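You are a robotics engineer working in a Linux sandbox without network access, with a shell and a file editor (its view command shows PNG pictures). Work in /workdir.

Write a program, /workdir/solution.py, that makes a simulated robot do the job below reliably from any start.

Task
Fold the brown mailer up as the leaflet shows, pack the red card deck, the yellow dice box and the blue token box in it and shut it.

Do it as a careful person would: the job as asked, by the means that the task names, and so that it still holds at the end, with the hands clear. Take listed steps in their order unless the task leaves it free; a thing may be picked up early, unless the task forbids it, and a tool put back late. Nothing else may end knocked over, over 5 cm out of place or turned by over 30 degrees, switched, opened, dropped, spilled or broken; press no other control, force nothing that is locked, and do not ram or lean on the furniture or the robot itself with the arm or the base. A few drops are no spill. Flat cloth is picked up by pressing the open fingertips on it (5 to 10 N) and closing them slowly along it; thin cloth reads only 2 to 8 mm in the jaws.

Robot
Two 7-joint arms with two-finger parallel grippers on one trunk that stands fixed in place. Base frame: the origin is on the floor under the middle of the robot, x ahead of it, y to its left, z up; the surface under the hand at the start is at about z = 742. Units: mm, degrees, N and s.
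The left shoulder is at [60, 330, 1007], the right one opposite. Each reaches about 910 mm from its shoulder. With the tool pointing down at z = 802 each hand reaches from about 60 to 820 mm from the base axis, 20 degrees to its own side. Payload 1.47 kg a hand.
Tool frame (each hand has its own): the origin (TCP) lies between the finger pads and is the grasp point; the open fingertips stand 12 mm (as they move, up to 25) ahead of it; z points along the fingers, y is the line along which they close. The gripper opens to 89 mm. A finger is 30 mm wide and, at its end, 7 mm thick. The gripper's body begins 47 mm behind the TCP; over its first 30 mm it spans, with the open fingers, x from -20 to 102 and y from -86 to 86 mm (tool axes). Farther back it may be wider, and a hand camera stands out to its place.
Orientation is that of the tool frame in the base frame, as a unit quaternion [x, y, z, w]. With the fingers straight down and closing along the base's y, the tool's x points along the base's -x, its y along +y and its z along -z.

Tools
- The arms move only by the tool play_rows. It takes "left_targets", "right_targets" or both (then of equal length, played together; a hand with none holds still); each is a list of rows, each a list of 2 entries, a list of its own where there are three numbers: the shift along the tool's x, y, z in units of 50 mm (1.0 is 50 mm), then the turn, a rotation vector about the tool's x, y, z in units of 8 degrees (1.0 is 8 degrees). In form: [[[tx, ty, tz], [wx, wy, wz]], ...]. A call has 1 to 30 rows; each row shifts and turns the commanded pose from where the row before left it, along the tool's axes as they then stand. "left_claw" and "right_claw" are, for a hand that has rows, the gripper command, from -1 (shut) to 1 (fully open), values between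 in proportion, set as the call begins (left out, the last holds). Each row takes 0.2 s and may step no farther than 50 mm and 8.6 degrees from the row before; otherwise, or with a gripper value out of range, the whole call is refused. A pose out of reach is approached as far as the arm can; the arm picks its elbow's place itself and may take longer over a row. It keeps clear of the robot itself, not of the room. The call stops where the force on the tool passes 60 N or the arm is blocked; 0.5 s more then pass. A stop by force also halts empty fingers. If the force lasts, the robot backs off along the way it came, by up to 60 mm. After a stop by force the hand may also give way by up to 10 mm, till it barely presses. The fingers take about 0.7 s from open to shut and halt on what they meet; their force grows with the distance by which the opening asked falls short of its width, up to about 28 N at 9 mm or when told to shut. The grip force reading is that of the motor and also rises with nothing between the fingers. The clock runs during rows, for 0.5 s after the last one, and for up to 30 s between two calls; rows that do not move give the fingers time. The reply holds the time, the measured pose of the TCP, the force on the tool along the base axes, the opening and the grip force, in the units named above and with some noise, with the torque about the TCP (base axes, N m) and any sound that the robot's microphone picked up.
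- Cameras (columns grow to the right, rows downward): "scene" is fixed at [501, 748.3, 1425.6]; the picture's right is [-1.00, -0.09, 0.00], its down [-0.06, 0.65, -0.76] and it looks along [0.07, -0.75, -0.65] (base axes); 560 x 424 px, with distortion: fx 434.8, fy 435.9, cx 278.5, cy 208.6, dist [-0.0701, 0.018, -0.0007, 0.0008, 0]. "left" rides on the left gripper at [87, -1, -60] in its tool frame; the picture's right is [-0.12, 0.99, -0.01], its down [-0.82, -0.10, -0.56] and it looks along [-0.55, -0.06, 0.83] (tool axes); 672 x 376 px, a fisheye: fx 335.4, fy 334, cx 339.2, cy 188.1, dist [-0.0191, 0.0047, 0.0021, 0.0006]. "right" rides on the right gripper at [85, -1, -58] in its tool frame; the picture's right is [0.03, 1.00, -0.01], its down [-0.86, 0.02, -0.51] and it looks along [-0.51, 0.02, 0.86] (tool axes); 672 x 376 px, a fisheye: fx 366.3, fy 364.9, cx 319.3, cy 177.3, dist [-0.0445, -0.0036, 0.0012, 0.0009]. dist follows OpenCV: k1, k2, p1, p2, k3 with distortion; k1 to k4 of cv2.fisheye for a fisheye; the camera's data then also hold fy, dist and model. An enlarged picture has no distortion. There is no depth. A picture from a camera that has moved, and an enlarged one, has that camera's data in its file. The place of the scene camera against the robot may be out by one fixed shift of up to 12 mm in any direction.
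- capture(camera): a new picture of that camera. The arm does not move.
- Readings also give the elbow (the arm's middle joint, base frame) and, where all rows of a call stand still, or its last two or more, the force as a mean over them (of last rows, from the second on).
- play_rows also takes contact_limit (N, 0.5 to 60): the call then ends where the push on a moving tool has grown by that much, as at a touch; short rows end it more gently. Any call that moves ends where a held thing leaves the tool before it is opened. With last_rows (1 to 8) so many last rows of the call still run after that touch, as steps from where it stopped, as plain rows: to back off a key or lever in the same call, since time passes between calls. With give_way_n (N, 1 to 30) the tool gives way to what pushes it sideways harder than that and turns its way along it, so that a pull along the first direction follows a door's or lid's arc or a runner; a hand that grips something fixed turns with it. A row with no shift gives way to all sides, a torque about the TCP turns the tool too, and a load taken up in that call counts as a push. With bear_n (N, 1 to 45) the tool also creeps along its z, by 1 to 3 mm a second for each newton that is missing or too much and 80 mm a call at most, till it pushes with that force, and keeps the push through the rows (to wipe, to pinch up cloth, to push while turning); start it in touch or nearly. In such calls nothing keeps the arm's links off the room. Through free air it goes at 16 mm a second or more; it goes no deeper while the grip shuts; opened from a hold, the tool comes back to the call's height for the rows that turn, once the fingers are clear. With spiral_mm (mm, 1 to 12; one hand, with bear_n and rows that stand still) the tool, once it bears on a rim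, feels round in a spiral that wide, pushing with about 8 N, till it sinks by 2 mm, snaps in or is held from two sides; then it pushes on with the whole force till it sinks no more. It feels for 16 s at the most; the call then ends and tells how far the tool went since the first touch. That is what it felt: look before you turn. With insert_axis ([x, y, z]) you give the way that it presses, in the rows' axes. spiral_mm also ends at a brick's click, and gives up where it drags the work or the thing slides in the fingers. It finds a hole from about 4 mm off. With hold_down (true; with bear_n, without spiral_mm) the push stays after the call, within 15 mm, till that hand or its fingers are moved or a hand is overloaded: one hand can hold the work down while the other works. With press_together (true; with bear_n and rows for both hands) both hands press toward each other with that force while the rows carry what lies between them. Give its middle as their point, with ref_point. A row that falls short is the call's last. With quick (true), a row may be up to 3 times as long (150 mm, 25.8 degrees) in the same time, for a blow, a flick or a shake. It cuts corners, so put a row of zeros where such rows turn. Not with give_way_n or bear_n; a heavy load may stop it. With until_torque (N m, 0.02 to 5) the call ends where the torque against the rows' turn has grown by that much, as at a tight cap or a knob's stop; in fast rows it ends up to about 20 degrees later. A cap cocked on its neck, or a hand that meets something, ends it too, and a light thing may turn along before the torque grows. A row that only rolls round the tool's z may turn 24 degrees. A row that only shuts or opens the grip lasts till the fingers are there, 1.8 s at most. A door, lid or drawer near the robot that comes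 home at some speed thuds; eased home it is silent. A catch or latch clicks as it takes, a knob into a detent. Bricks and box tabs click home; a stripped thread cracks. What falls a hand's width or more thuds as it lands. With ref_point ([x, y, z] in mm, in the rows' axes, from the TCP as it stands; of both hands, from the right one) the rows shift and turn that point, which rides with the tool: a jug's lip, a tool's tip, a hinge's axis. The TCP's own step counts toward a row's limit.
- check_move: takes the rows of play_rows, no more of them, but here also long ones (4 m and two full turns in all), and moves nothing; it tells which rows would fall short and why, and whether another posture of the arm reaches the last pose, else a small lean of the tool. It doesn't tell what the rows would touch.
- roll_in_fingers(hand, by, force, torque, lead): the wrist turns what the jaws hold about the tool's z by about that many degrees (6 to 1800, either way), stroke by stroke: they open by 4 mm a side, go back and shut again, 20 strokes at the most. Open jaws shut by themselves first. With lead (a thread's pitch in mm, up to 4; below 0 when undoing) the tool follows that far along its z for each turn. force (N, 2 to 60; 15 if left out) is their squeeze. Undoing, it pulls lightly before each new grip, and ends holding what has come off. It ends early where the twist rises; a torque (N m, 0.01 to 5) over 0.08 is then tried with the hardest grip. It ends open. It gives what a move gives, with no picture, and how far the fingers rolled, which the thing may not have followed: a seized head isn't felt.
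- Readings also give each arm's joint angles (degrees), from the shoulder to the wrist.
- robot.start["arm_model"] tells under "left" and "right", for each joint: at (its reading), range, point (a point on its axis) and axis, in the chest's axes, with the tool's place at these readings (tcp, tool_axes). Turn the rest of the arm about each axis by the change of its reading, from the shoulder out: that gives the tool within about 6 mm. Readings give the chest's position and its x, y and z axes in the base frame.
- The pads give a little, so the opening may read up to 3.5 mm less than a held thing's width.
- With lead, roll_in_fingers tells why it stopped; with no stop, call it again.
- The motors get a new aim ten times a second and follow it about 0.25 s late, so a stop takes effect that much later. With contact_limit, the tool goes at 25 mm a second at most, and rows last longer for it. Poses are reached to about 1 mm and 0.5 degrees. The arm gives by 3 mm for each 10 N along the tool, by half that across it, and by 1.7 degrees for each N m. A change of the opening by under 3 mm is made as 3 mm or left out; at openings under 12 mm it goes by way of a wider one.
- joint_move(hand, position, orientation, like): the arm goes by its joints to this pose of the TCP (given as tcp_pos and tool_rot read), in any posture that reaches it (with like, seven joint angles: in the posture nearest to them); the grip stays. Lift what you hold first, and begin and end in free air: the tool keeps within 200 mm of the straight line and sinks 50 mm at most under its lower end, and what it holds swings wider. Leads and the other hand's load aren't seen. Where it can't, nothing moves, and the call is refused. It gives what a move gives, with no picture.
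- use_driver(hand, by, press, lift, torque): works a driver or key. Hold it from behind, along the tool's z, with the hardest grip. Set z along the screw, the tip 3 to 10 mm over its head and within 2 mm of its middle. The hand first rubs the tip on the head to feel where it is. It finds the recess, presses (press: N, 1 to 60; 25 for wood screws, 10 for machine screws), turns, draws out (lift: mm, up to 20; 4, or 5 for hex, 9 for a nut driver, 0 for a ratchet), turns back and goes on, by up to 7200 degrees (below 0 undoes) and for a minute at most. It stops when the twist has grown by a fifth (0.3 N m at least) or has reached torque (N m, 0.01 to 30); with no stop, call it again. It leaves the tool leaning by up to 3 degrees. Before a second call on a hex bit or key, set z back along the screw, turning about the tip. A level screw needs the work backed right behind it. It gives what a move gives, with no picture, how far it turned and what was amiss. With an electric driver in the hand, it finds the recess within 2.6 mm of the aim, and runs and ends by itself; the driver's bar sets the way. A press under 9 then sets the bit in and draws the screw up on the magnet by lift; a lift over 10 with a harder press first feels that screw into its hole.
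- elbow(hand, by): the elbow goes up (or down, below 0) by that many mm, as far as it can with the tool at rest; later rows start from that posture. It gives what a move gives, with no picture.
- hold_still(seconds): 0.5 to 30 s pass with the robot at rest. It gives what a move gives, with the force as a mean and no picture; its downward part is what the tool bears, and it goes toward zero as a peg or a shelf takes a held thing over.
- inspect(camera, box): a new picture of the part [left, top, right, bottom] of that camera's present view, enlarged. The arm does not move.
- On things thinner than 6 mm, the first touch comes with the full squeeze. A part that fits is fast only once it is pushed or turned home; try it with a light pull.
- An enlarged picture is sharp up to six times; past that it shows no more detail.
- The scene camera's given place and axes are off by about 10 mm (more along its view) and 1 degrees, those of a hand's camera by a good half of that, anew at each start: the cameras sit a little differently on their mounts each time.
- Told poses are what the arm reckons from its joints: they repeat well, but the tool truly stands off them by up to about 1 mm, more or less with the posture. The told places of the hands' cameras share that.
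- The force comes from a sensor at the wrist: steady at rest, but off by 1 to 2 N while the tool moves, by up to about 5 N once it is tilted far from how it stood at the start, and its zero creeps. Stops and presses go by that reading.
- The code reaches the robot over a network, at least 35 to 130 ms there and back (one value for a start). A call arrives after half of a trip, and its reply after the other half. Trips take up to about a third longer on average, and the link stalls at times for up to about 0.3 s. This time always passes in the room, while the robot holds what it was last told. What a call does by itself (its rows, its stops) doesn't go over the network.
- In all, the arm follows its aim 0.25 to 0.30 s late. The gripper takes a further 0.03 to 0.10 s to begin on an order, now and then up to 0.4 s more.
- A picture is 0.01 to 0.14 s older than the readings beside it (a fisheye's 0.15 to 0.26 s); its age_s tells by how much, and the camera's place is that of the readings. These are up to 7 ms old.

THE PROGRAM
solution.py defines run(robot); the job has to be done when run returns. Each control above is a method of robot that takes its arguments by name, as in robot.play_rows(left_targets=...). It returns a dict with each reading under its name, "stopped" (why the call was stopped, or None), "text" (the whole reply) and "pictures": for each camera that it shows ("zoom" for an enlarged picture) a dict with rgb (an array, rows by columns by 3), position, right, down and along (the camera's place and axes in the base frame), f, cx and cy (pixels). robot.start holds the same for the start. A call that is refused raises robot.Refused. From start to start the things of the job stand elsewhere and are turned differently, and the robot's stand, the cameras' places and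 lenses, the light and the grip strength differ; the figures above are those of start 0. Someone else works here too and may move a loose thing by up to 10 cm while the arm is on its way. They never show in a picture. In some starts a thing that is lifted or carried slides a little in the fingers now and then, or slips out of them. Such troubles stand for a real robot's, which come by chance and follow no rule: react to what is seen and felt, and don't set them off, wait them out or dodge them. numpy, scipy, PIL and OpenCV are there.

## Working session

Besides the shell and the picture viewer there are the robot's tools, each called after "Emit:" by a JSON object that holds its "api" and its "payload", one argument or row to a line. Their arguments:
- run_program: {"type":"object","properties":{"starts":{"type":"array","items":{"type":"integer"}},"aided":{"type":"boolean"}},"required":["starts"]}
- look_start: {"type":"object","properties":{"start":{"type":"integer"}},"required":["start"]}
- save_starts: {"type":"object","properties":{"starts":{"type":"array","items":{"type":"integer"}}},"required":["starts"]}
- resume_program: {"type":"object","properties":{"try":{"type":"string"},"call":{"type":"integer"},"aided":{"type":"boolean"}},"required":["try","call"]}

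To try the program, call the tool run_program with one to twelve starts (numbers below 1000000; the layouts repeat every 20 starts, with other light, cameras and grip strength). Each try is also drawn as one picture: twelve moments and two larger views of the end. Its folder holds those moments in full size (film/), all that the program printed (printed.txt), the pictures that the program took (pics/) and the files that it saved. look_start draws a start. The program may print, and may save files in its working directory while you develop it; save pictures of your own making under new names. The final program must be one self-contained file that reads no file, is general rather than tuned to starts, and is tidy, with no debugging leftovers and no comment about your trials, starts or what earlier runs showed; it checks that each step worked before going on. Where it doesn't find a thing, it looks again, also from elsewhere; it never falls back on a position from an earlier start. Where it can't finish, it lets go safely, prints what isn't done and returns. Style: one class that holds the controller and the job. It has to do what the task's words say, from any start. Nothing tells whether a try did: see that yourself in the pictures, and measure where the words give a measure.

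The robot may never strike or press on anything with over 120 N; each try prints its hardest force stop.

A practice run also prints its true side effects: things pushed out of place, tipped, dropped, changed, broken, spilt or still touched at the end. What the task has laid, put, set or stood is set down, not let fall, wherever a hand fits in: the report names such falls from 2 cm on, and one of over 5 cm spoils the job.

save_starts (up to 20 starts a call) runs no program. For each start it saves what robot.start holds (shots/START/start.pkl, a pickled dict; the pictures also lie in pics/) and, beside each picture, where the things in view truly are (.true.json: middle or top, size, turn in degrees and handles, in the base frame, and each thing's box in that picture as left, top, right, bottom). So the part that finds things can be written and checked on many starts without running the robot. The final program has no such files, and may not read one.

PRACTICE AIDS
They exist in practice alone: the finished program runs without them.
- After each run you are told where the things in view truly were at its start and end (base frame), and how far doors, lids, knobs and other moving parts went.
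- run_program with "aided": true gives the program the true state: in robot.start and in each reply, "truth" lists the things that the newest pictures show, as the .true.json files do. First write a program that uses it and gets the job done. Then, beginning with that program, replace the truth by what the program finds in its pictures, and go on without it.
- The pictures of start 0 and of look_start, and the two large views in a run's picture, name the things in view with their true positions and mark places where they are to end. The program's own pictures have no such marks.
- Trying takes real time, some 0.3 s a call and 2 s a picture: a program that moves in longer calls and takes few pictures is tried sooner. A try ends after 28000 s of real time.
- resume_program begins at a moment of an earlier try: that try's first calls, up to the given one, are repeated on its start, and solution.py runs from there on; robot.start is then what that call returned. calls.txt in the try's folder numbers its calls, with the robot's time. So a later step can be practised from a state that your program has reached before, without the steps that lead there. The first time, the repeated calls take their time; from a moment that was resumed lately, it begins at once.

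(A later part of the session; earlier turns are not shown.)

```bash
cd /workdir && cat see.py
```

```text
    # ---- seeing

    def balls(self, hand):
        """Balls (x, y, z, radius) that hold the arm and its gripper, in the base frame."""
        points = self.skeleton(hand, self.read(hand, 'joint angles'))[2]
        R = Rot.from_quat(self.read(hand, 'tool_rot')).as_matrix()
        grip = gripper_balls(self.read(hand, 'opening')) + V(0, 0, 0, 3)
        grip[:, :3] = grip[:, :3] @ R.T + self.read(hand, 'tcp_pos')
        arm = [span((*points[i], r), (*points[j], r), 40) for i, j, r in ((1, 3, 85), (3, 4, 100), (4, 6, 80))]
        return np.vstack([grip] + arm)

    def project(self, view, points, state=None):
        """Pixels of points of the base frame, with the camera's mounting error taken out."""
        state = state or self.state
        fix = V(*[state.get((view['camera'], i), 0.0) for i in range(6)])
        d = ((points - view['position']) @ view['axes'] - fix[:3]) @ cv2.Rodrigues(np.radians(fix[3:]))[0]
        xy = d[..., :2] / np.maximum(d[..., 2:], 1e-3)
        r, k = np.linalg.norm(xy, axis=-1, keepdims=True) + 1e-9, view.get('dist')
        if view.get('model') == 'fisheye':
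            t = np.arctan(r)
            xy = xy * t * np.polyval([k[3], k[2], k[1], k[0], 1], np.minimum(t, 1.25) ** 2) / r
        elif k is not None:
            xy = xy * np.polyval([k[4], k[1], k[0], 1], np.minimum(r * r, 1.5))
        return np.clip(xy * (view['f'], view.get('fy', view['f'])) + (view['cx'], view['cy']), -5e3, 5e3)

    def view(self, camera, pictures):
        """A picture with the things' colours and the robot's own parts marked in it."""
        kind = 'zoom' if 'zoom' in pictures else camera
        view = dict(pictures[kind], camera=camera)
        view['axes'] = np.column_stack([view['right'], view['down'], view['along']])
        rgb = view['smooth'] = cv2.GaussianBlur(view['rgb'].astype(np.float32), (0, 0), 0.8) + 12
        ratios = -np.diff(np.log(rgb))
        if kind not in self.grey:
            plain = ratios[(rgb.max(2) > 60) & (np.abs(ratios).sum(2) < 0.6)]
            self.grey[kind] = np.median(plain[plain.sum(1) < np.percentile(plain.sum(1), 20) + 0.25], 0)
        a, b = np.moveaxis(ratios - self.grey[kind], 2, 0)
        hue, strength = np.degrees(np.arctan2(b, a)), np.hypot(a, b)
        for thing, (low, high, weak, strong) in COLOURS.items():
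            mask = ((hue > low) & (hue < high) & (strength > weak) & (strength < strong)).astype(np.uint8)
            if thing in ITEMS:  # fill in their labels
                joined = cv2.morphologyEx(mask, cv2.MORPH_CLOSE, np.ones((5, 5)))
                for contour in cv2.findContours(joined, cv2.RETR_EXTERNAL, cv2.CHAIN_APPROX_SIMPLE)[0]:
                    cv2.fillConvexPoly(mask, cv2.convexHull(contour), 1)
            view[thing] = mask.astype(np.float32)
        free = (rgb.max(2) > 18).astype(np.uint8)
        for ring in self.robot_outlines(view):
            cv2.fillPoly(free, [ring.astype(np.int32)], 0)
        view['free'] = cv2.erode(free, np.ones((5, 5)), borderValue=0).astype(np.float32) * (camera in self.trusted)
        return view

    def robot_outlines(self, view):
        """The outlines, in a view, of the balls that hold the arms, without the camera's own housing."""
        middles, radii = np.hsplit(np.vstack([self.balls(hand) for hand in NAME]), [3])
        way, distances = unit(middles - view['position']), np.linalg.norm(middles - view['position'], axis=1, keepdims=True)
        half, across = np.arcsin(np.minimum(radii / distances, 0.9)), unit(np.cross(way, view['down']))
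        rings = [middles + distances * np.tan(half) * (cos(a) * across + sin(a) * np.cross(way, across)) for a in range(0, 360, 20)]
        in_sight = (np.arccos(way @ unit(view['along'])) - half[:, 0] < 1.2) & (distances[:, 0] > 45)
        return self.project(view, np.stack(rings, 1)[in_sight])

    def corners(self, state, thing=MAILER):
        """The corners of a thing's panels in the base frame: [face, corner, xyz]. A box is one thick panel."""
        if thing in ITEMS:
            x, y, a, floor, *size = (state[thing, n] for n in ('x', 'y', 'turn', 'floor', 'L', 'W', 'H'))
            cube = oblong(-0.5, 0.5, -0.5, 0.5) + V([Z], [0 * Z])
            return cube * size @ turn(Z, a).T + V(x, y, state['table'] + floor)
        panels = folded(state).values()
        faces = np.array([np.vstack([c + side * 1.5 * n for c, n in panels]) for side in (1, -1)])
        return faces @ turn(Z, state['turn']).T + V(state['x'], state['y'], state['table'])

    def rims(self, thing=MAILER):
        """Weights that turn the corners into points round each panel; each point's panel; which are no corners."""
        weights, owners, on_edge, first = [], [], [], 0
        outlines = self.corners(self.state, thing)[:1] if thing in ITEMS else [c for c, _ in folded(self.state).values()]
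        eye = np.eye(sum(map(len, outlines)))
        for k, outline in enumerate(outlines):
            for i in range(len(outline)):
                j = (i + 1) % len(outline)
                n = int(np.linalg.norm(outline[j] - outline[i]) / 7) + 1
                weights += [eye[first + i] * (1 - f) + eye[first + j] * f for f in np.arange(n) / n]
                owners += [k] * n
                on_edge += [False] + [True] * (n - 1)
            first += len(outline)
        return np.array(weights), np.array(owners), np.array(on_edge), thing

    def outline(self, view, state, rims):
        """The model drawn into a view: its mask, and the points on its silhouette with their face and normal."""
        weights, owners, on_edge, thing = rims
        uv = self.project(view, weights @ self.corners(state, thing), state)
        mask, normals = np.zeros(view['free'].shape, np.uint8), np.zeros_like(uv[0])
        for k in range(owners[-1] + 1):
            loops = uv[:, owners == k]
            for loop in loops:
                cv2.fillPoly(mask, [np.round(loop * 8).astype(np.int32)], 1, shift=3)
            loop = loops.mean(0)
            way = np.sign(cv2.contourArea(loop.astype(np.float32), oriented=True))
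            normals[owners == k] = unit(np.roll(loop, -1, 0) - np.roll(loop, 1, 0))[:, ::-1] * (way, -way)
        face = ((uv[1] - uv[0]) * normals).sum(1) > 0
        uv = np.where(face[:, None], uv[1], uv[0])
        mask = mask.astype(np.float32)
        keep = on_edge & (sample(mask, uv + V(2.5, 5)[:, None, None] * normals).max(0) < 0.3)
        keep &= sample(view['free'], uv + V(-3, 3)[:, None, None] * normals).min(0) > 0.9
        return mask, np.flatnonzero(keep), face[keep].astype(int), uv[keep], normals[keep]

    @staticmethod
    def borders(view, inside, uv, normals, reach):
        """How far along each normal the picture passes from inside to outside; nan where it does not."""
        steps = np.arange(-reach - 3, reach + 4)
        line = uv[:, None] + steps[:, None] * normals[:, None]
        inside, rgb = sample(inside, line), sample(view['smooth'], line)
        thing, ground = (unit((rgb * part[..., None]).sum(1)) for part in (inside, 1 - inside))
        tint = unit(thing - ground * (thing * ground).sum(1, keepdims=True))  # blind to shadows on the ground
        contrast = (rgb * tint[:, None]).sum(2)
        drop = contrast[:, 2:-4] - contrast[:, 4:-2]
        fits = (inside[:, :-6] > 0.5) & (inside[:, 6:] < 0.5) & (drop > 3)
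        fits[:, 1:-1] &= (drop[:, 1:-1] >= drop[:, :-2]) & (drop[:, 1:-1] > drop[:, 2:])
        best = (fits * drop / (1 + np.abs(steps[3:-3]) / 4))[:, 1:-1].argmax(1) + 1
        a, b, c = (drop[np.arange(len(uv)), best + i] for i in (-1, 0, 1))
        return np.where(fits[np.arange(len(uv)), best], steps[best + 3] + 0.5 * (c - a) / np.maximum(2 * b - a - c, 1e-3), np.nan)

    def fit(self, views, free, reaches=(16, 12, 8, 5, 3, 3), thing=MAILER):
        """Fit the free values ({name: how far it may be out}) to a thing's outline. The share that matches."""
        state, rims, names = self.state, self.rims(thing), list(free)
        first, slack = V(*[state.get(n, 0.0) for n in names]), V(*free.values())
        values = first.copy()
        for reach in reaches:
            trials = [{**state, n: v + 0.1} for n, v in zip(names, values)]
            shapes = [rims[0] @ self.corners(trial, thing) for trial in trials]
            misses, slopes = [np.zeros(0)], [np.zeros((0, len(names)))]
            for view in views:
                _, points, faces, uv, normals = self.outline(view, state, rims)
                if len(points):
                    halo = view['camera'], 'halo'  # how far blur and shadow put every edge outward, in pixels
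                    misses.append(self.borders(view, view[thing], uv, normals, reach) - state.get(halo, 0.0))
                    moved = [self.project(view, shape[faces, points], trial) for trial, shape in zip(trials, shapes)]
                    slopes.append(((moved - uv) * normals).sum(2).T / 0.1 + [n == halo for n in names])
            miss, J = np.nan_to_num(np.concatenate(misses), nan=1e3), np.vstack(slopes)
            weight = 0.3 / (1 + (miss / (reach / 2)) ** 2) ** 2
            step = np.linalg.solve((J.T * weight) @ J + np.diag(slack ** -2), J.T @ (weight * miss) + (first - values) / slack ** 2)
            values += step
            state.update(zip(names, values))
        return (np.abs(miss - J @ step) < 2).sum() / max(len(miss), 25)

    def mismatch(self, views, state, rims):
        """How many pixels speak against the model in this state."""
        return sum((np.abs(self.outline(view, state, rims)[0] - view[MAILER]) * view['free']).sum() for view in views)

    def from_above(self, views, layer, height, pixel):
        """The views' layers laid onto a level plane and averaged; also the plane's points."""
        grid = table_grid(height, pixel)
        total, count = 0.0, 1e-3
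        for view in views:
            uv = self.project(view, grid)
            free = sample(view['free'], uv)
            total, count = total + (free.T * sample(layer(view), uv).T).T, count + free
        return (total.T / count.T).T.astype(np.float32), grid

    def find_blank(self, views):
        flat = [corners for corners, _ in folded(self.state).values() if corners[:, 2].max() < 20]
        score, *place = self.search(views, MAILER, flat, range(-90, 91, 3), 5.0)
        self.state.update(zip(PLACE, place))
        return score > 0.45

    def search(self, views, thing, shapes, turns, pixel):
        """Search the whole table for a flat shape in the thing's colour: how well it fits (to 1), x, y and turn."""
        plan, grid = self.from_above(views, lambda view: view[thing], self.table + 12 * (thing in ITEMS), pixel)
        half, found = int(max(np.linalg.norm(shape, axis=1).max() for shape in shapes) / pixel) + 8, []
        for a in turns:
            inner = np.zeros((2 * half + 1,) * 2, np.float32)
            for shape in shapes:
                cv2.fillPoly(inner, [np.round((shape @ turn(Z, a).T)[:, 1::-1] / pixel + half).astype(np.int32)], 1)
            ring = cv2.dilate(inner, np.ones((13, 13))) - inner
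            score = cv2.filter2D(plan, -1, inner / inner.sum() - ring / ring.sum(), borderType=cv2.BORDER_CONSTANT)
            found.append((score.max(), *grid[np.unravel_index(score.argmax(), score.shape)][:2], float(a)))
        return max(found)

    def find_item(self, views, name):
        """Search the table for one of the things to pack, and measure it. True if it is there."""
        size = V(*ITEMS[name])
        shape = oblong(-0.5, 0.5, -0.5, 0.5) * size
        score, *place = self.search(views, name, [shape], range(0, 180, 10), 3.0)
        if score < 0.5:
            return False
        self.state.update({(name, n): value for n, value in zip([*PLACE, 'floor', *'LWH'], [*place, 0.0, *size])})
        free = {(name, n): slack for n, slack in {**PLACE, 'L': 6, 'W': 4, 'H': 0.7}.items()}
        return self.fit(views, free, (10, 8, 5, 3, 3), name) > 0.4

    def find_edge(self, views):
        """The table's front edge, as its x at y = 0 and its turn."""
        evidence, count = 0.0, 1e-3
        for view in views:
            rgb, grid = self.from_above([view], lambda view: np.log(view['smooth']), self.table, 2.0)
            bare = self.from_above([view], lambda view: 1 - view[MAILER], self.table, 2.0)[0]
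            bare = cv2.erode((bare > 0.95).astype(np.float32), np.ones((9, 15)))
            step = cv2.blur(np.roll(rgb, -2, 0) - np.roll(rgb, 2, 0), (15, 1))
            step = np.abs(step.mean(2)) + 4 * np.abs(np.diff(step)).sum(2)
            evidence, count = evidence + bare * step / (step + 0.15), count + bare
        x, y = grid[..., 0], grid[..., 1]
        near, found = np.abs(y - self.origin[1]) < 400, []
        for a in np.arange(-25, 25, 0.4):
            line = np.round((x + np.tan(np.radians(a)) * y)[near] / 2).astype(int).clip(0)
            score = np.bincount(line, evidence[near]) / (np.bincount(line, count[near]) + 100)
            score[:130] = score[int((self.origin[0] + np.tan(np.radians(a)) * self.origin[1]) / 2):] = 0
            found.append((score.max(), 2.0 * score.argmax(), a))
        self.edge = max(found)[1:]

    def pictures(self, *hands):
        """Views from these hands' cameras and, enlarged round the mailer, from the scene camera."""
        self.wait(0.5)
        centre = self.project(self.scene, self.origin + self.axes @ V(50, 0, 70))
        half = 340 * self.scene['f'] / np.linalg.norm(self.origin - self.scene['position'])
        box = np.clip([centre - half, centre + half], 0, self.scene['free'].shape[::-1]).astype(int).ravel().tolist()
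        return [self.capture(NAME[hand]) for hand in hands] + [self.view('scene', self.robot.inspect(camera='scene', box=box)['pictures'])]

    def capture(self, camera):
        return self.view(camera, self.robot.capture(camera=camera)['pictures'])

    def climb(self, views, steps):
        """Change the named values ({name: step}) for as long as the model then covers the card better."""
        rims = self.rims()
        least = self.mismatch(views, self.state, rims)
        for moves in ((1, -1, 2, -2, -4, -6, -8), (0.4, -0.4), (0.15, -0.15)):
            before = np.inf
            while least < before:
                before = least
                for name, step in steps.items():
                    for move in moves[:4] if name in PLACE else moves:
                        trial = {**self.state, name: self.angle(name) + move * step}
                        cost = self.mismatch(views, trial, rims) if name in PLACE or trial[name] > -60 else np.inf
                        if cost < least - 30 - 30 * abs(move):
                            least, self.state = cost, trial

    def angle(self, crease):
        return self.state.get(crease, 0.0)

    def scan(self, views):
        """Try every place and turn near the expected one, and take that at which the model lies wholly on card."""
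        weights, owners = self.rims()[:2]
        rim = weights @ self.corners(self.state).mean(0) - self.origin
        points = (0.7 * rim + 0.3 * np.array([rim[owners == k].mean(0) for k in owners]))[::5]
        shifts = np.array([(x, y, 0) for x in range(-135, 136, 15) for y in range(-135, 136, 15)])
        against = [cv2.blur(view['free'] * (0.75 - view[MAILER]), (9, 9)) for view in views]
        found = []
        for a in range(-96, 97, 8):
            trials = points @ turn(Z, a).T + self.origin + shifts[:, None]
            cost = sum(sample(layer, self.project(view, trials)).sum(1) for view, layer in zip(views, against))
            found.append((cost.min(), *(self.place() + shifts[cost.argmin()] + a * Z)))
        self.state.update(zip(PLACE, min(found)[1:]))

    def locate(self, views, creases=(), other=None):
        """Fit the mailer's place and its creases' angles to the views. The share of its outline that matches.

        The named creases may be far from what is expected; `other` is how they stand if the last step failed.
        """
        def refine(guess, anywhere=False):
            self.state = dict(guess)
            if anywhere:
                self.scan(views)
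                self.climb(views, {'x': 15, 'y': 15, 'turn': 6})
            self.fit(views, PLACE, (16, 10))
            self.climb(views, {name: 16 for name in creases + ('back wall',) * anywhere if name in loose})
            share = self.fit(views, {**PLACE, **loose})
            return self.mismatch(views, self.state, rims), share, self.state

        loose = {name: 4 for name in folded(self.state) if name not in self.locked}
        rims, guesses = self.rims(), [self.state] + ([{**self.state, **other}] if other else [])
        found = [refine(min(guesses, key=lambda guess: self.mismatch(views, guess, rims)))]
        if found[0][1] < 0.8:
            if 5 < guesses[-1].get('back wall', 0) < 45:
                guesses += [{**guesses[-1], 'back wall': a, 'lid': 0, 'base': rock} for a, rock in ((24, 0), (24, 24), (9, 9))]
            found += [refine(guess, True) for guess in guesses]
        _, share, self.state = min(found, key=lambda fit: fit[0])
        self.rep_look(views, share)
        return share

    def look(self, *creases, other=None):
        """Find the mailer anew, if need be with the hands out of the way."""
        expected = self.state
        for _ in range(2):
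            views = self.pictures(LEFT, RIGHT)
            if self.locate(views, creases, other) > 0.6:
                return views
            self.state = expected
            self.rest(*[hand for hand in NAME if hand != self.holder])
        raise RuntimeError('the mailer is not to be seen')

    def moved(self):
        """Whether the mailer has left the place that the hands were sent to."""
        before = self.state
        if self.locate(self.pictures(LEFT, RIGHT)) < 0.5:
            self.state = before
            return True
        return any(abs(self.state[name] - before[name]) > slack for name, slack in PLACE.items())
```

```bash
cd /workdir && sed -n 1,460p job.py
```

```text
    # ---- getting ready

    def survey(self):
        """Measure the table, the blank and the cameras' mounting errors."""
        views = [self.view(camera, self.robot.start['pictures']) for camera in ('scene', 'left', 'right')]
        self.scene = views[0]
        if not self.find_blank(views):
            self.state.update(x=500.0, y=0.0, turn=0.0)
        self.go({hand: self.pose(hand) for hand in NAME}, dict.fromkeys(NAME, 0))
        sizes = {**PLACE, 'L': 20, 'W': 12, 'H': 8}
        mounts = {(camera, n): slack for camera in ('scene', 'left', 'right')
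                  for n, slack in {0: 7, 1: 7, 2: 7, 3: 0.8, 4: 0.8, 5: 0.8, 'halo': 1}.items()}
        for _ in range(4):
            self.state.update(dict.fromkeys(mounts, 0.0))
            self.rest(LEFT, RIGHT)
            views = self.pictures(LEFT, RIGHT)
            middle = np.clip(self.origin[1], -140, 140)
            for hand in NAME:
                for p, R in ((V(560, middle + hand * 110, 270), lean(hand, -hand * Y, out=30)),
                             (V(620, middle + hand * 90, 280), lean(hand, X, near=20))):
                    self.travel(hand, self.local(p + self.table * Z, R))
                    views += self.pictures(hand)
                self.rest(hand)
            close = [view for view in views if view['camera'] != 'scene']
            if not self.find_blank(close):
                continue
            self.fit(close, {**sizes, **mounts, 'table': 10}, (16, 16, 12, 8, 5))
            hand = LEFT if self.origin[1] > 0 else RIGHT
            R = self.axes.T @ aim(-Z, -X - hand * 0.5 * Y)
            self.approach(hand, [(110 * Z, R), (25 * Z, R)], 0)
            if self.go({hand: (-15 * Z, R)}, step=2, contact_limit=3):
                continue
            self.state['table'] += self.tip(hand)[2] - 2.35
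            self.move({hand: (110 * Z, R)})
            views += self.pictures(hand)
            self.rest(hand)
            far, rims = [view for view in views if view['camera'] == 'scene'], self.rims()
            tilts = [{('scene', 3): a, ('scene', 4): b} for a in span(-2.4, 2.4, 0.81) for b in span(-2.4, 2.4, 0.81)]
            self.state.update(min(tilts, key=lambda tilt: self.mismatch(far, {**self.state, **tilt}, rims)))
            self.fit(views, {**sizes, **mounts}, (12, 12, 8, 5, 3, 3))
            *shares, from_afar = [self.fit(part, {'x': 0.01}, (3,)) for part in (close[:2], close[2:], views[-2:-1], far)]
            self.rep(f'shares {V(*shares, from_afar) * 100}')
            self.rep_look(views, min(shares))
            if min(shares) > 0.8:  # the blank has lain still from the first picture to the last
                if from_afar < 0.6:
                    self.trusted.remove('scene')
                    views = close
                self.home = self.origin
                self.find_edge(views)
                return
        raise RuntimeError('the flat mailer was not found')

    def from_edge(self, points):
        """How far points of the base frame lie behind the table's front edge."""
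        return points[..., 0] + tan(self.edge[1]) * points[..., 1] - self.edge[0]

    def edge_place(self):
        """The place (x, y, turn) at which the front wall juts over the table's edge."""
        x, a = self.edge
        y = np.clip(self.home[1], -170, 140)
        return V(x - tan(a) * y + (self.W / 2 + self.H - 50) / cos(a), y, a)

    def sweep_place(self):
        """The place, well on the table, at which the left hand still reaches the far end of the lid."""
        x, y, a = self.edge_place()
        x = max(x - 25, np.clip(x + 20, 450, np.interp(y, [-140, -80], [450, 505])))
        return V(x, y, max(a, np.interp(x, [470, 520], [5, 15])))

    def side_place(self, hand):
        """The place that gives this hand room to work on its side."""
        x, a = self.edge
        y = -hand * np.clip(70 - hand * self.home[1], -30, 200)
        return V(max(490, x - tan(a) * y + abs(tan(a)) * self.L / 2 + self.W / 2 + 20), y, 0)

    def ear_place(self, hand):
        return self.side_place(hand) if hand == self.sides()[0] else (self.side_place(hand) + self.pack_place()) / 2

    def pack_place(self):
        """The place at which the mailer is packed and shut."""
        return V(max(self.side_place(hand)[0] for hand in NAME), np.clip(self.home[1], -70, 110), 0)

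    def sides(self):
        return (RIGHT, LEFT) if self.home[1] > -100 else (LEFT, RIGHT)

    def place(self):
        return V(*[self.state[name] for name in PLACE])

    def stands_at(self, place):
        return np.abs((self.place() - place) / (15, 15, 4)).max() < 1

    def room_needed(self):
        """What the steps still to come sweep of the table, as (outlines in the mailer's frame, from, to)."""
        L, W, H = self.L, self.W, self.H
        if self.walled:
            return [([oblong(-W, W / 2 + 55, -L / 2 - 85, L / 2 + 85)], self.place(), self.pack_place())]
        first, before = map(self.ear_place, self.sides())
        reach = L / 2 + 2 * H + 10
        room = [([oblong(-W, W / 2 + 70, -L / 2 - 100, L / 2 + 100)], self.pack_place(), self.pack_place()),
                ([oblong(-W / 2, W / 2, -reach, reach)], self.sweep_place(), before),
                ([oblong(-W / 2, W / 2, -reach, reach)], before, first)]
        for hand in NAME:
            work = [oblong(-W / 2, W / 2, 0, hand * reach), oblong(-25, 15, 0, hand * (reach + 45)),
                    oblong(-W / 2 - 80, W / 2 + 80, -hand * L / 2, hand * (L / 2 + 100))]
            room.append((work, first, self.side_place(hand)))
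        if self.angle('back wall') < 45:
            flat = [panel[3] for panel in blank(L, W, H).values()]
            sweeper = oblong(1.5 * W + H, 1.5 * W + H + 65, 0, L / 2 + 45)
            notches = oblong(-1, 1, -1, 1) * V(W / 2 + 20, L / 2 + 0.455 * W + 33, 0)
            room += [(flat + [notches], self.place(), self.edge_place()), (flat, self.edge_place(), self.sweep_place()),
                     ([sweeper], self.sweep_place(), self.sweep_place())]
        return room

    def better_spot(self, name):
        """Where to slide a thing that is in the way, hemmed in or out of reach; None if it lies well."""
        grid = table_grid(self.table, 5.0)

        def distances(outlines):
            image = np.ones(grid.shape[:2], np.uint8)
            for outline in outlines:
                cv2.fillPoly(image, [np.round((outline - grid[0, 0])[:, 1::-1] / 5).astype(np.int32)], 0)
            image = 5 * cv2.distanceTransform(image, cv2.DIST_L2, 5).clip(0, 100)
            return lambda points: sample(image, (points - grid[0, 0])[..., 1::-1] / 5)

        def reach(points):
            side = np.sign(here[1] if self.walled else points[..., 1])  # no arm crosses behind the upright lid
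            return np.hypot(points[..., 0] - SHOULDER[0], side * points[..., 1] - SHOULDER[1])

        rim = self.rims(name)[0] @ self.corners(self.state, name)[1]
        here, across = rim.mean(0), turn(Z, self.state[name, 'turn']) @ Y
        others = {n: self.corners(self.state, n)[1] for n in self.unpacked() if n != name}
        from_room = distances([outline @ turn(Z, a).T + V(x, y, 0) for outlines, start, end in self.room_needed()
                               for x, y, a in np.linspace(start, end, 12) for outline in outlines])
        from_later = distances([others[n] for n in self.unpacked()[self.unpacked().index(name) + 1:]])
        fingers = here + np.outer((1, -1), across) * (self.state[name, 'W'] / 2 + 14)
        if from_room(rim).min() > 8 and 300 < reach(here) < 688 and from_later(fingers).min() > 18:
            return None
        from_things = distances([*others.values()] + [c @ self.axes.T + self.origin for c, _ in folded(self.state).values()])
        length = np.linalg.norm(grid - here, axis=2)
        scraping = np.mean([(54 - from_things(here + f * (grid - here))).clip(0) for f in np.linspace(0, 1, 20)], 0)
        faults = (3 * (72 - from_room(grid)), 120 - distances(others.values())(grid), scraping * length / 10,
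                  340 - reach(grid), (3 if self.walled else 0.8) * (reach(grid) - 660), 3 * (65 - self.from_edge(grid)),
                  np.linalg.norm(grid - self.home, axis=2) - 370)
        cost = length + 20 * np.clip(faults, 0, None).sum(0)
        spot = grid[np.unravel_index(cost.argmin(), cost.shape)]
        return spot if np.linalg.norm(spot - here) > 12 else None

    def find_items(self):
        """Look for the things that are not packed yet, if need be from more places."""
        views = self.look()[:2] + [self.capture('scene')]
        for view in views:  # the mailer may hide them
            view['free'] *= 1 - self.outline(view, self.state, self.rims())[0] * view[MAILER]
        missing = [name for name in self.unpacked() if not self.find_item(views, name)]
        for hand, y in ((RIGHT, -100), (LEFT, 100), (RIGHT, -280), (LEFT, 280)):
            if missing:  # from over the lid, the camera sees both behind it and into the mailer
                p = V(min(self.origin[0] + self.W / 2, 620), np.clip(self.origin[1], -70, 110) + y, self.table + 330)
                self.travel(hand, self.local(p, lean(hand, -hand * Y, out=20)))
                self.wait(0.5)
                views = [self.capture(NAME[hand])]
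                self.rest(hand)
                missing = [name for name in missing if not self.find_item(views, name)]
        self.rep_items()
        if missing:
            raise RuntimeError(f'the {missing[0]} was not found')

    def unpacked(self):
        return [name for name in ITEMS if name not in self.packed]

    def item(self, name):
        """The middle of a thing's underside and its long axis, in the mailer's frame."""
        p = V(self.state[name, 'x'], self.state[name, 'y'], self.table + self.state[name, 'floor'])
        p, R = self.local(p, turn(Z, self.state[name, 'turn']))
        return p, R[:, 0]

    def above(self, hand, p):
        """A place over a point from which the hand travels clear of the upright lid."""
        away = self.from_shoulder(hand, p)
        return V(*p[:2], 290 if self.walled else 150) - unit(away) * np.interp(np.linalg.norm(away), [500, 700], [0, 80])

    def still_there(self, hand, name):
        """Measure a thing again from close above. False if it is not where it was seen."""
        before = self.item(name)[0]
        self.wait(0.5)
        found = self.find_item([self.capture(NAME[hand])], name)
        self.rep_items(name, found)
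        return found and np.linalg.norm(self.item(name)[0] - before) < 25

    def slide(self, name, spot, newtons):
        """Draw a thing over the table under the fingertips."""
        p, goal = self.item(name)[0], self.axes.T @ (spot - self.origin)
        hand = LEFT if self.state[name, 'y'] + spot[1] > 0 else RIGHT
        away = self.from_shoulder(hand, p)
        tilt = np.interp(np.linalg.norm(away), [620, 880], [0, 48])
        R = turn(np.cross(away, Z), tilt) @ aim(-Z, turn(Z, hand * (20 if self.walled else -70)) @ away)
        top = (self.state[name, 'H'] + stand_off(Z, R)) * Z
        self.approach(hand, [(self.above(hand, p), R), (p + 100 * Z, R)], 0, [(p + top, R), (goal + top, R)])
        if self.still_there(hand, name):
            self.move({hand: (self.item(name)[0] + top + 3 * Z, R)})
            self.bear(hand, newtons)
            self.rep('on item', hand)
            self.go({hand: (goal + self.pose(hand)[0][2] * Z, R)}, step=12, still=2, bear_n=newtons, insert_axis=(R.T @ -Z).tolist())
            self.rep('slid', hand)
            self.sync(hand)
        self.move({hand: [self.shifted(hand, 30 * Z), (self.above(hand, self.pose(hand)[0]), R)]})
        self.rest(hand)

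    def make_room(self):
        """Find the things to pack, and slide those aside that lie badly."""
        for _ in range(7):
            self.find_items()
            for name in self.unpacked():
                x, y, _ = np.abs(self.item(name)[0])
                if self.walled and x < self.W / 2 and y < self.L / 2:  # it slipped from the fingers over the mailer
                    if y > self.L / 2 - 65:
                        self.slide(name, self.origin, 3.5)
                    self.packed.append(name)
            spots = {name: self.better_spot(name) for name in self.unpacked()}
            spots = {name: spot for name, spot in spots.items() if spot is not None}
            if not spots:
                return
            name = max(spots, key=lambda n: np.linalg.norm(self.item(n)[0]))
            self.rep(f'slide {name} to {spots[name]}')
            self.slide(name, spots[name], 11)

    # ---- holding the mailer

    def pin(self, hand, x, y, R, newtons=22, way=()):
        """Hold the card down under the shut fingertips, coming by the given poses or else by the joints."""
        path = [(V(x, y, z + 1.5 + stand_off(Z, R)), R) for z in (120, 20, 10, 3)]
        if not way:
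            self.travel(hand, path[0], path[-1:])
        self.move({hand: [*way, *path[1:]]}, {hand: 0})
        self.bear(hand, newtons)
        if self.moved():
            raise RuntimeError('the mailer is not where it was to be held')

    def front_grip(self, hand):
        """The pose for pinching the front wall: near this hand's end, or in the middle once its wing is folded."""
        y, out = self.L / 2 - 55, 30 if self.angle('back wall') > 45 else 18
        if self.angle(f'{NAME[hand]} lid wing') > 45:
            y, out = 10, 14
        return V(-self.W / 2, hand * y, self.H - 22), lean(hand, -hand * Y, out=out)

    def holds(self, hand):
        """Whether the hand has the front wall in its fingers, at the right place."""
        in_place = np.abs(self.tip(hand) - self.front_grip(hand)[0]).max() < 14
        return self.holder == hand and 1 < self.read(hand, 'opening') < 8 and in_place

    def hold_front(self, hand):
        """Pinch the front wall from above."""
        def astride():
            rock, crease = turn(Y, self.angle('base')), self.W / 2 * X
            return crease + rock @ (grip[0] - crease - self.H * cos(self.angle('front wall')) / 2 * X), rock @ grip[1]

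        grip = self.front_grip(hand)
        for _ in range(4):
            self.free_hands()
            p, R = astride()
            self.travel(hand, (p - 90 * R[:, 2] - 35 * X, R), [grip])
            if self.moved():
                continue
            p, R = astride()
            self.move({hand: [(p - 50 * R[:, 2], R), (p - 30 * R[:, 2], R)]}, {hand: 40})
            if self.go({hand: (p, R)}, step=8, contact_limit=8):
                self.go({hand: [(p, R), grip]}, {hand: 0}, still=2)
                self.state.update({'base': 0, 'front wall': 90})
            self.holder = hand
            self.rep('pinched', hand)
            if self.holds(hand):
                return
        raise RuntimeError('the front wall could not be taken hold of')

    def let_go(self, opening=20):
        hand, self.holder = self.holder, None
        self.grip(hand, opening)
        p, R = self.shifted(hand, -42 * self.pose(hand)[1][:, 2])
        self.move({hand: [(p, R), (p + V(-30, hand * 20, 30), R)]})

    def free_hands(self):
        if self.holder:
            self.let_go()
        self.rest(LEFT, RIGHT)

    def bring(self, hand, place):
        """Take the mailer by its front wall to a place, and keep hold of it."""
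        for _ in range(4):
            if not self.holds(hand):
                self.hold_front(hand)
            elif self.stands_at(place):
                return
            pose = self.pose(hand)
            self.state.update(zip(PLACE, place))
            self.move({hand: pose, -hand: self.rest_pose(-hand)}, step=15)
            self.look()
        raise RuntimeError('the mailer does not follow the hand')

    def set_down(self):
        """Leave the mailer between the hands."""
        for _ in range(4):
            if not self.holder and self.stands_at(self.pack_place()):
                return
            self.bring(self.holder or (LEFT if self.state['turn'] < 0 else RIGHT), self.pack_place())
            self.free_hands()
            self.look()
        raise RuntimeError('the mailer does not stay where it is put')

    # ---- the front and back walls

    def push_to_edge(self):
        """Push the flat blank, a hand in a notch on either side, till its front wall juts over the table's edge."""
        def notch(hand, gap, z, f=0.0):
            end = -np.sign((turn(Z, -spin / 2) @ shift)[0] - hand * np.radians(spin) * y)
            corner, R = V(end * x, hand * y, 0), turn(Z, f * spin)
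            if self.from_edge(self.origin + self.axes @ corner) > 18:
                z -= 3  # fingertips that graze the table cannot climb onto the card
            near = np.interp(np.linalg.norm(self.from_shoulder(hand, corner)), [680, 750], [0, 12])
            return f * shift + R @ (corner + V(end * gap, hand * gap, z)), R @ lean(hand, -hand * Y, near=near)

        x, y = self.W / 2 + 8.3, self.L / 2 + 0.455 * self.W + 14
        for _ in range(5):
            off = self.edge_place() - self.place()
            shift, spin = self.axes.T @ V(*off[:2], 0), off[2]
            if abs(shift[0]) < 7 and abs(shift[1]) < 30 and abs(spin) < 3:
                return
            for hand in NAME:
                self.travel(hand, notch(hand, 6, 150), [notch(hand, 6, 0), notch(hand, 0, 0, 1)])
            if not self.moved():
                self.go({h: [notch(h, 6, z) for z in (28, 11, 4, 1)] for h in NAME}, dict.fromkeys(NAME, 0), still=1)
                self.rep('landed', LEFT, RIGHT)
                if self.go({h: [notch(h, 0, 1, f) for f in span(0, 1, 0.2)] for h in NAME}, step=5, contact_limit=15):
                    self.state.update(zip(PLACE, self.edge_place()))
                self.rep('dragged', LEFT, RIGHT)
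                self.move({h: [self.shifted(h, V(0, h * 6, z)) for z in (20, 110)] for h in NAME})
            self.rest(LEFT, RIGHT)
            self.look()
        raise RuntimeError('the blank could not be pushed to the edge of the table')

    def overfold(self, hand, arc, start, newtons):
        """Push a long wall over, press it down as far as it goes, and let the crease set."""
        self.go({hand: [arc(hand, a) for a in span(start, 150, 7)]})
        self.rep('150', hand, -hand)
        self.bear(hand, newtons, arc(hand, 160)[0] - arc(hand, 155)[0])
        self.wait(5)
        self.rep('far', hand, -hand)

    def front_arc(self, hand, a):
        """The fingers pushing the front wall, which stands at this angle."""
        R = lean(hand, -hand * Y, out=20, near=25)
        up = np.interp(a, [60, 70], [16, 0])
        along, normal = V(-cos(a), 0, sin(a)), V(-sin(a), 0, -cos(a))
        p = V(-self.W / 2, hand * 30, 1.5) + (self.H - 16 + up) * along
        if up:
            return p + 1.5 * normal + R @ V(0, hand * 7, up), R
        return p + stand_off(normal, R) * normal, R

    def front_wall(self, newtons):
        start = max(self.angle('front wall') - 25, 0)
        if not start:
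            self.push_to_edge()
        hand = RIGHT if self.origin[1] > 35 else LEFT  # the one that is not cramped by its shoulder
        self.pin(-hand, self.H - self.W / 2 + 18, -hand * 45, lean(-hand, X, out=15), 28)
        p, R = self.front_arc(hand, start)
        self.approach(hand, [(p + V(-14, hand * 20, 110), R), (p + V(-14, 0, 70), R), (p + V(-14, 0, -6), R)], 0,
                      [self.front_arc(hand, a) for a in (80, 155)], 60)
        self.go({hand: [(p - 6 * Z, R)] + [self.front_arc(hand, a) for a in span(start, 80, 6)]})
        self.rep('80', hand, -hand)
        self.overfold(hand, self.front_arc, 87, newtons)
        self.go({hand: [self.front_arc(hand, a) for a in span(151, 75, 10)]})
        self.state.update({'front wall': 93, 'left front ear': -44, 'right front ear': -44})
        self.move({hand: self.shifted(hand, V(-20, hand * 10, 100)), -hand: self.shifted(-hand, 130 * Z)})
        self.rest(LEFT, RIGHT)
        self.look('front wall', 'left front ear', 'right front ear')

    def lid_arc(self, hand, a):
        """The fingers under the tuck flap, lifting it with the lid and the back wall to this angle."""
        r = self.H + self.W + 32
        off = 8 + 24 * max(cos(a), 0) + 6 * max(-cos(a), 0)
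        p = V(self.W / 2 + r * cos(a) + off * sin(a), hand * (self.L / 2 - 38), max(17, 1.5 + r * sin(a) - off * cos(a)))
        swing, out = np.interp(a, [20, 125], [10, -20]), np.interp(a, [20, 125], [60, 50])
        return p, turn(Z, hand * swing) @ lean(hand, -hand * Y, out=out)

    def back_arc(self, hand, a):
        """The fingers pushing the back wall, which stands at this angle."""
        R = lean(hand, -hand * Y, out=25, near=-8)
        along, normal = V(cos(a), 0, sin(a)), V(sin(a), 0, -cos(a))
        return V(self.W / 2, hand * 20, 1.5) + (self.H - 16) * along + stand_off(normal, R) * normal, R

    def start_back_wall(self):
        """Lift the blank to get a finger under the lid, and break the back wall's crease with the base held."""
        self.bring(RIGHT, self.sweep_place())
        p, R = held = self.pose(RIGHT)
        q, Q = self.lid_arc(LEFT, 0)
        roll = turn(X, 15)
        self.travel(LEFT, (q + V(-20, 45, 140), Q), [self.lid_arc(LEFT, a) for a in (0, 60, 128)] + [self.back_arc(LEFT, 150)], 45)
        self.move({RIGHT: (roll @ p + 55 * Z, roll @ R), LEFT: [(q + V(0, 50, 100), Q), (q + 45 * Y, Q)]}, {LEFT: 0}, step=25)
        self.rep('tilted', RIGHT)
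        self.move({LEFT: (q, Q)}, step=20)
        self.go({RIGHT: held}, step=5, contact_limit=15)
        self.let_go(60)
        self.state.update({'back wall': max(self.angle('back wall'), 8), 'lid': 5})
        self.state.update(zip(PLACE, self.place() - (12, 5, 0)))  # once free, the blank slips a little down the finger
        R = lean(RIGHT, Y, out=20)
        self.pin(RIGHT, 14, -25, R, way=[(V(14, -25, self.H + 28), R)])
        self.rep('pinned', RIGHT)
        self.go({LEFT: [self.lid_arc(LEFT, a) for a in span(10, 66, 6)]}, still=10)
        self.rep('66', LEFT)
        self.go({LEFT: [self.lid_arc(LEFT, a) for a in span(60, 32, 8)]})
        self.state['back wall'] = 31

    def back_wall(self, newtons):
        way = []
        if self.angle('back wall') < 40:
            self.start_back_wall()
            way = [self.shifted(RIGHT, 20 * Z)]  # a short, low way, since the lid only lies on the finger meanwhile
        else:
            p, R = self.lid_arc(LEFT, 30)
            self.approach(LEFT, [(p + V(0, 70, 60), R), (p + 60 * Y, R), (p, R)], 0, [self.lid_arc(LEFT, 128)], 45)
        self.pin(RIGHT, 15, -(self.L / 2 + 2 * self.H - 25), lean(RIGHT, Y, out=33), way=way)
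        self.go({LEFT: [self.lid_arc(LEFT, a) for a in span(35, 128, 7)]}, still=2)
        self.rep('128', LEFT)
        self.go({LEFT: self.back_arc(LEFT, 112)}, step=20)
        self.overfold(LEFT, self.back_arc, 118, newtons)
        self.go({LEFT: [self.back_arc(LEFT, a) for a in span(151, 112, 8)]})
        self.go({LEFT: [self.lid_arc(LEFT, a) for a in span(115, 75, 8)]}, step=25)
        self.state.update({'back wall': 86, 'left back ear': -35, 'right back ear': -35})
        self.move({LEFT: self.shifted(LEFT, V(0, 110, 50)), RIGHT: self.shifted(RIGHT, V(-20, -20, 130))})
        self.rest(LEFT, RIGHT)
        self.look('back wall', 'left back ear', 'right back ear', other={'back wall': 24, 'left back ear': 0, 'right back ear': 0})

    def long_wall(self, name, fold, upright):
        """Fold the front or the back wall, harder each time, till it stays up."""
        for newtons in (32, 42, 45):
            if self.angle(name) < upright:
                self.make_room()
                fold(newtons)
        if self.angle(name) < upright - 10:
            raise RuntimeError(f'the {name} does not stand')

    # ---- the ears and the side walls

    def ear_arc(self, hand, end, a):
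        """The fingers pushing an ear, which stands at this angle; the camera stays outside the lid's wing."""
        R = turn(Z, hand * end * np.interp(a, [60, 140], [0, 8])) @ lean(hand, -hand * Y, out=72 if end > 0 else 52)
        along, normal = hand * cos(a) * Y - end * sin(a) * X, end * cos(a) * X + hand * sin(a) * Y
        edge = V(end * self.W / 2 + 5.5 * (end > 0), hand * (self.L / 2 - 3.3), 27) + 0.45 * self.W * along
        if a < 0:  # bent backwards, it is drawn round by its free edge
            return edge + V(end * 9, -hand * 16, 0), R
        return edge - 16 * along + stand_off(normal, R) * normal, R

    def ear(self, hand, end):
        """Push an ear in far enough for it to spring back to a right angle."""
        arc = [self.ear_arc(hand, end, a) for a in span(-60, 157, 9)]
        p, R = arc[0]
        way = (V(45, hand * 25, 200), V(30, hand * 10, 30), 4 * X) if end > 0 else (V(0, hand * 20, 130), V(-8, 0, 70), -8 * X)
        self.approach(hand, [(p + by, R) for by in way], 0, arc[::8], 15)
        self.go({hand: arc})
        self.wait(5)
        self.rep('far', hand)
        self.state[f'{NAME[hand]} {END[end]} ear'] = 88
        self.go({hand: [self.ear_arc(hand, end, a) for a in span(157, 70, 15)]})
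        self.move({hand: [(V(-20, hand * (self.L / 2 + 45), z), R) for z in (50, 145)]})
```

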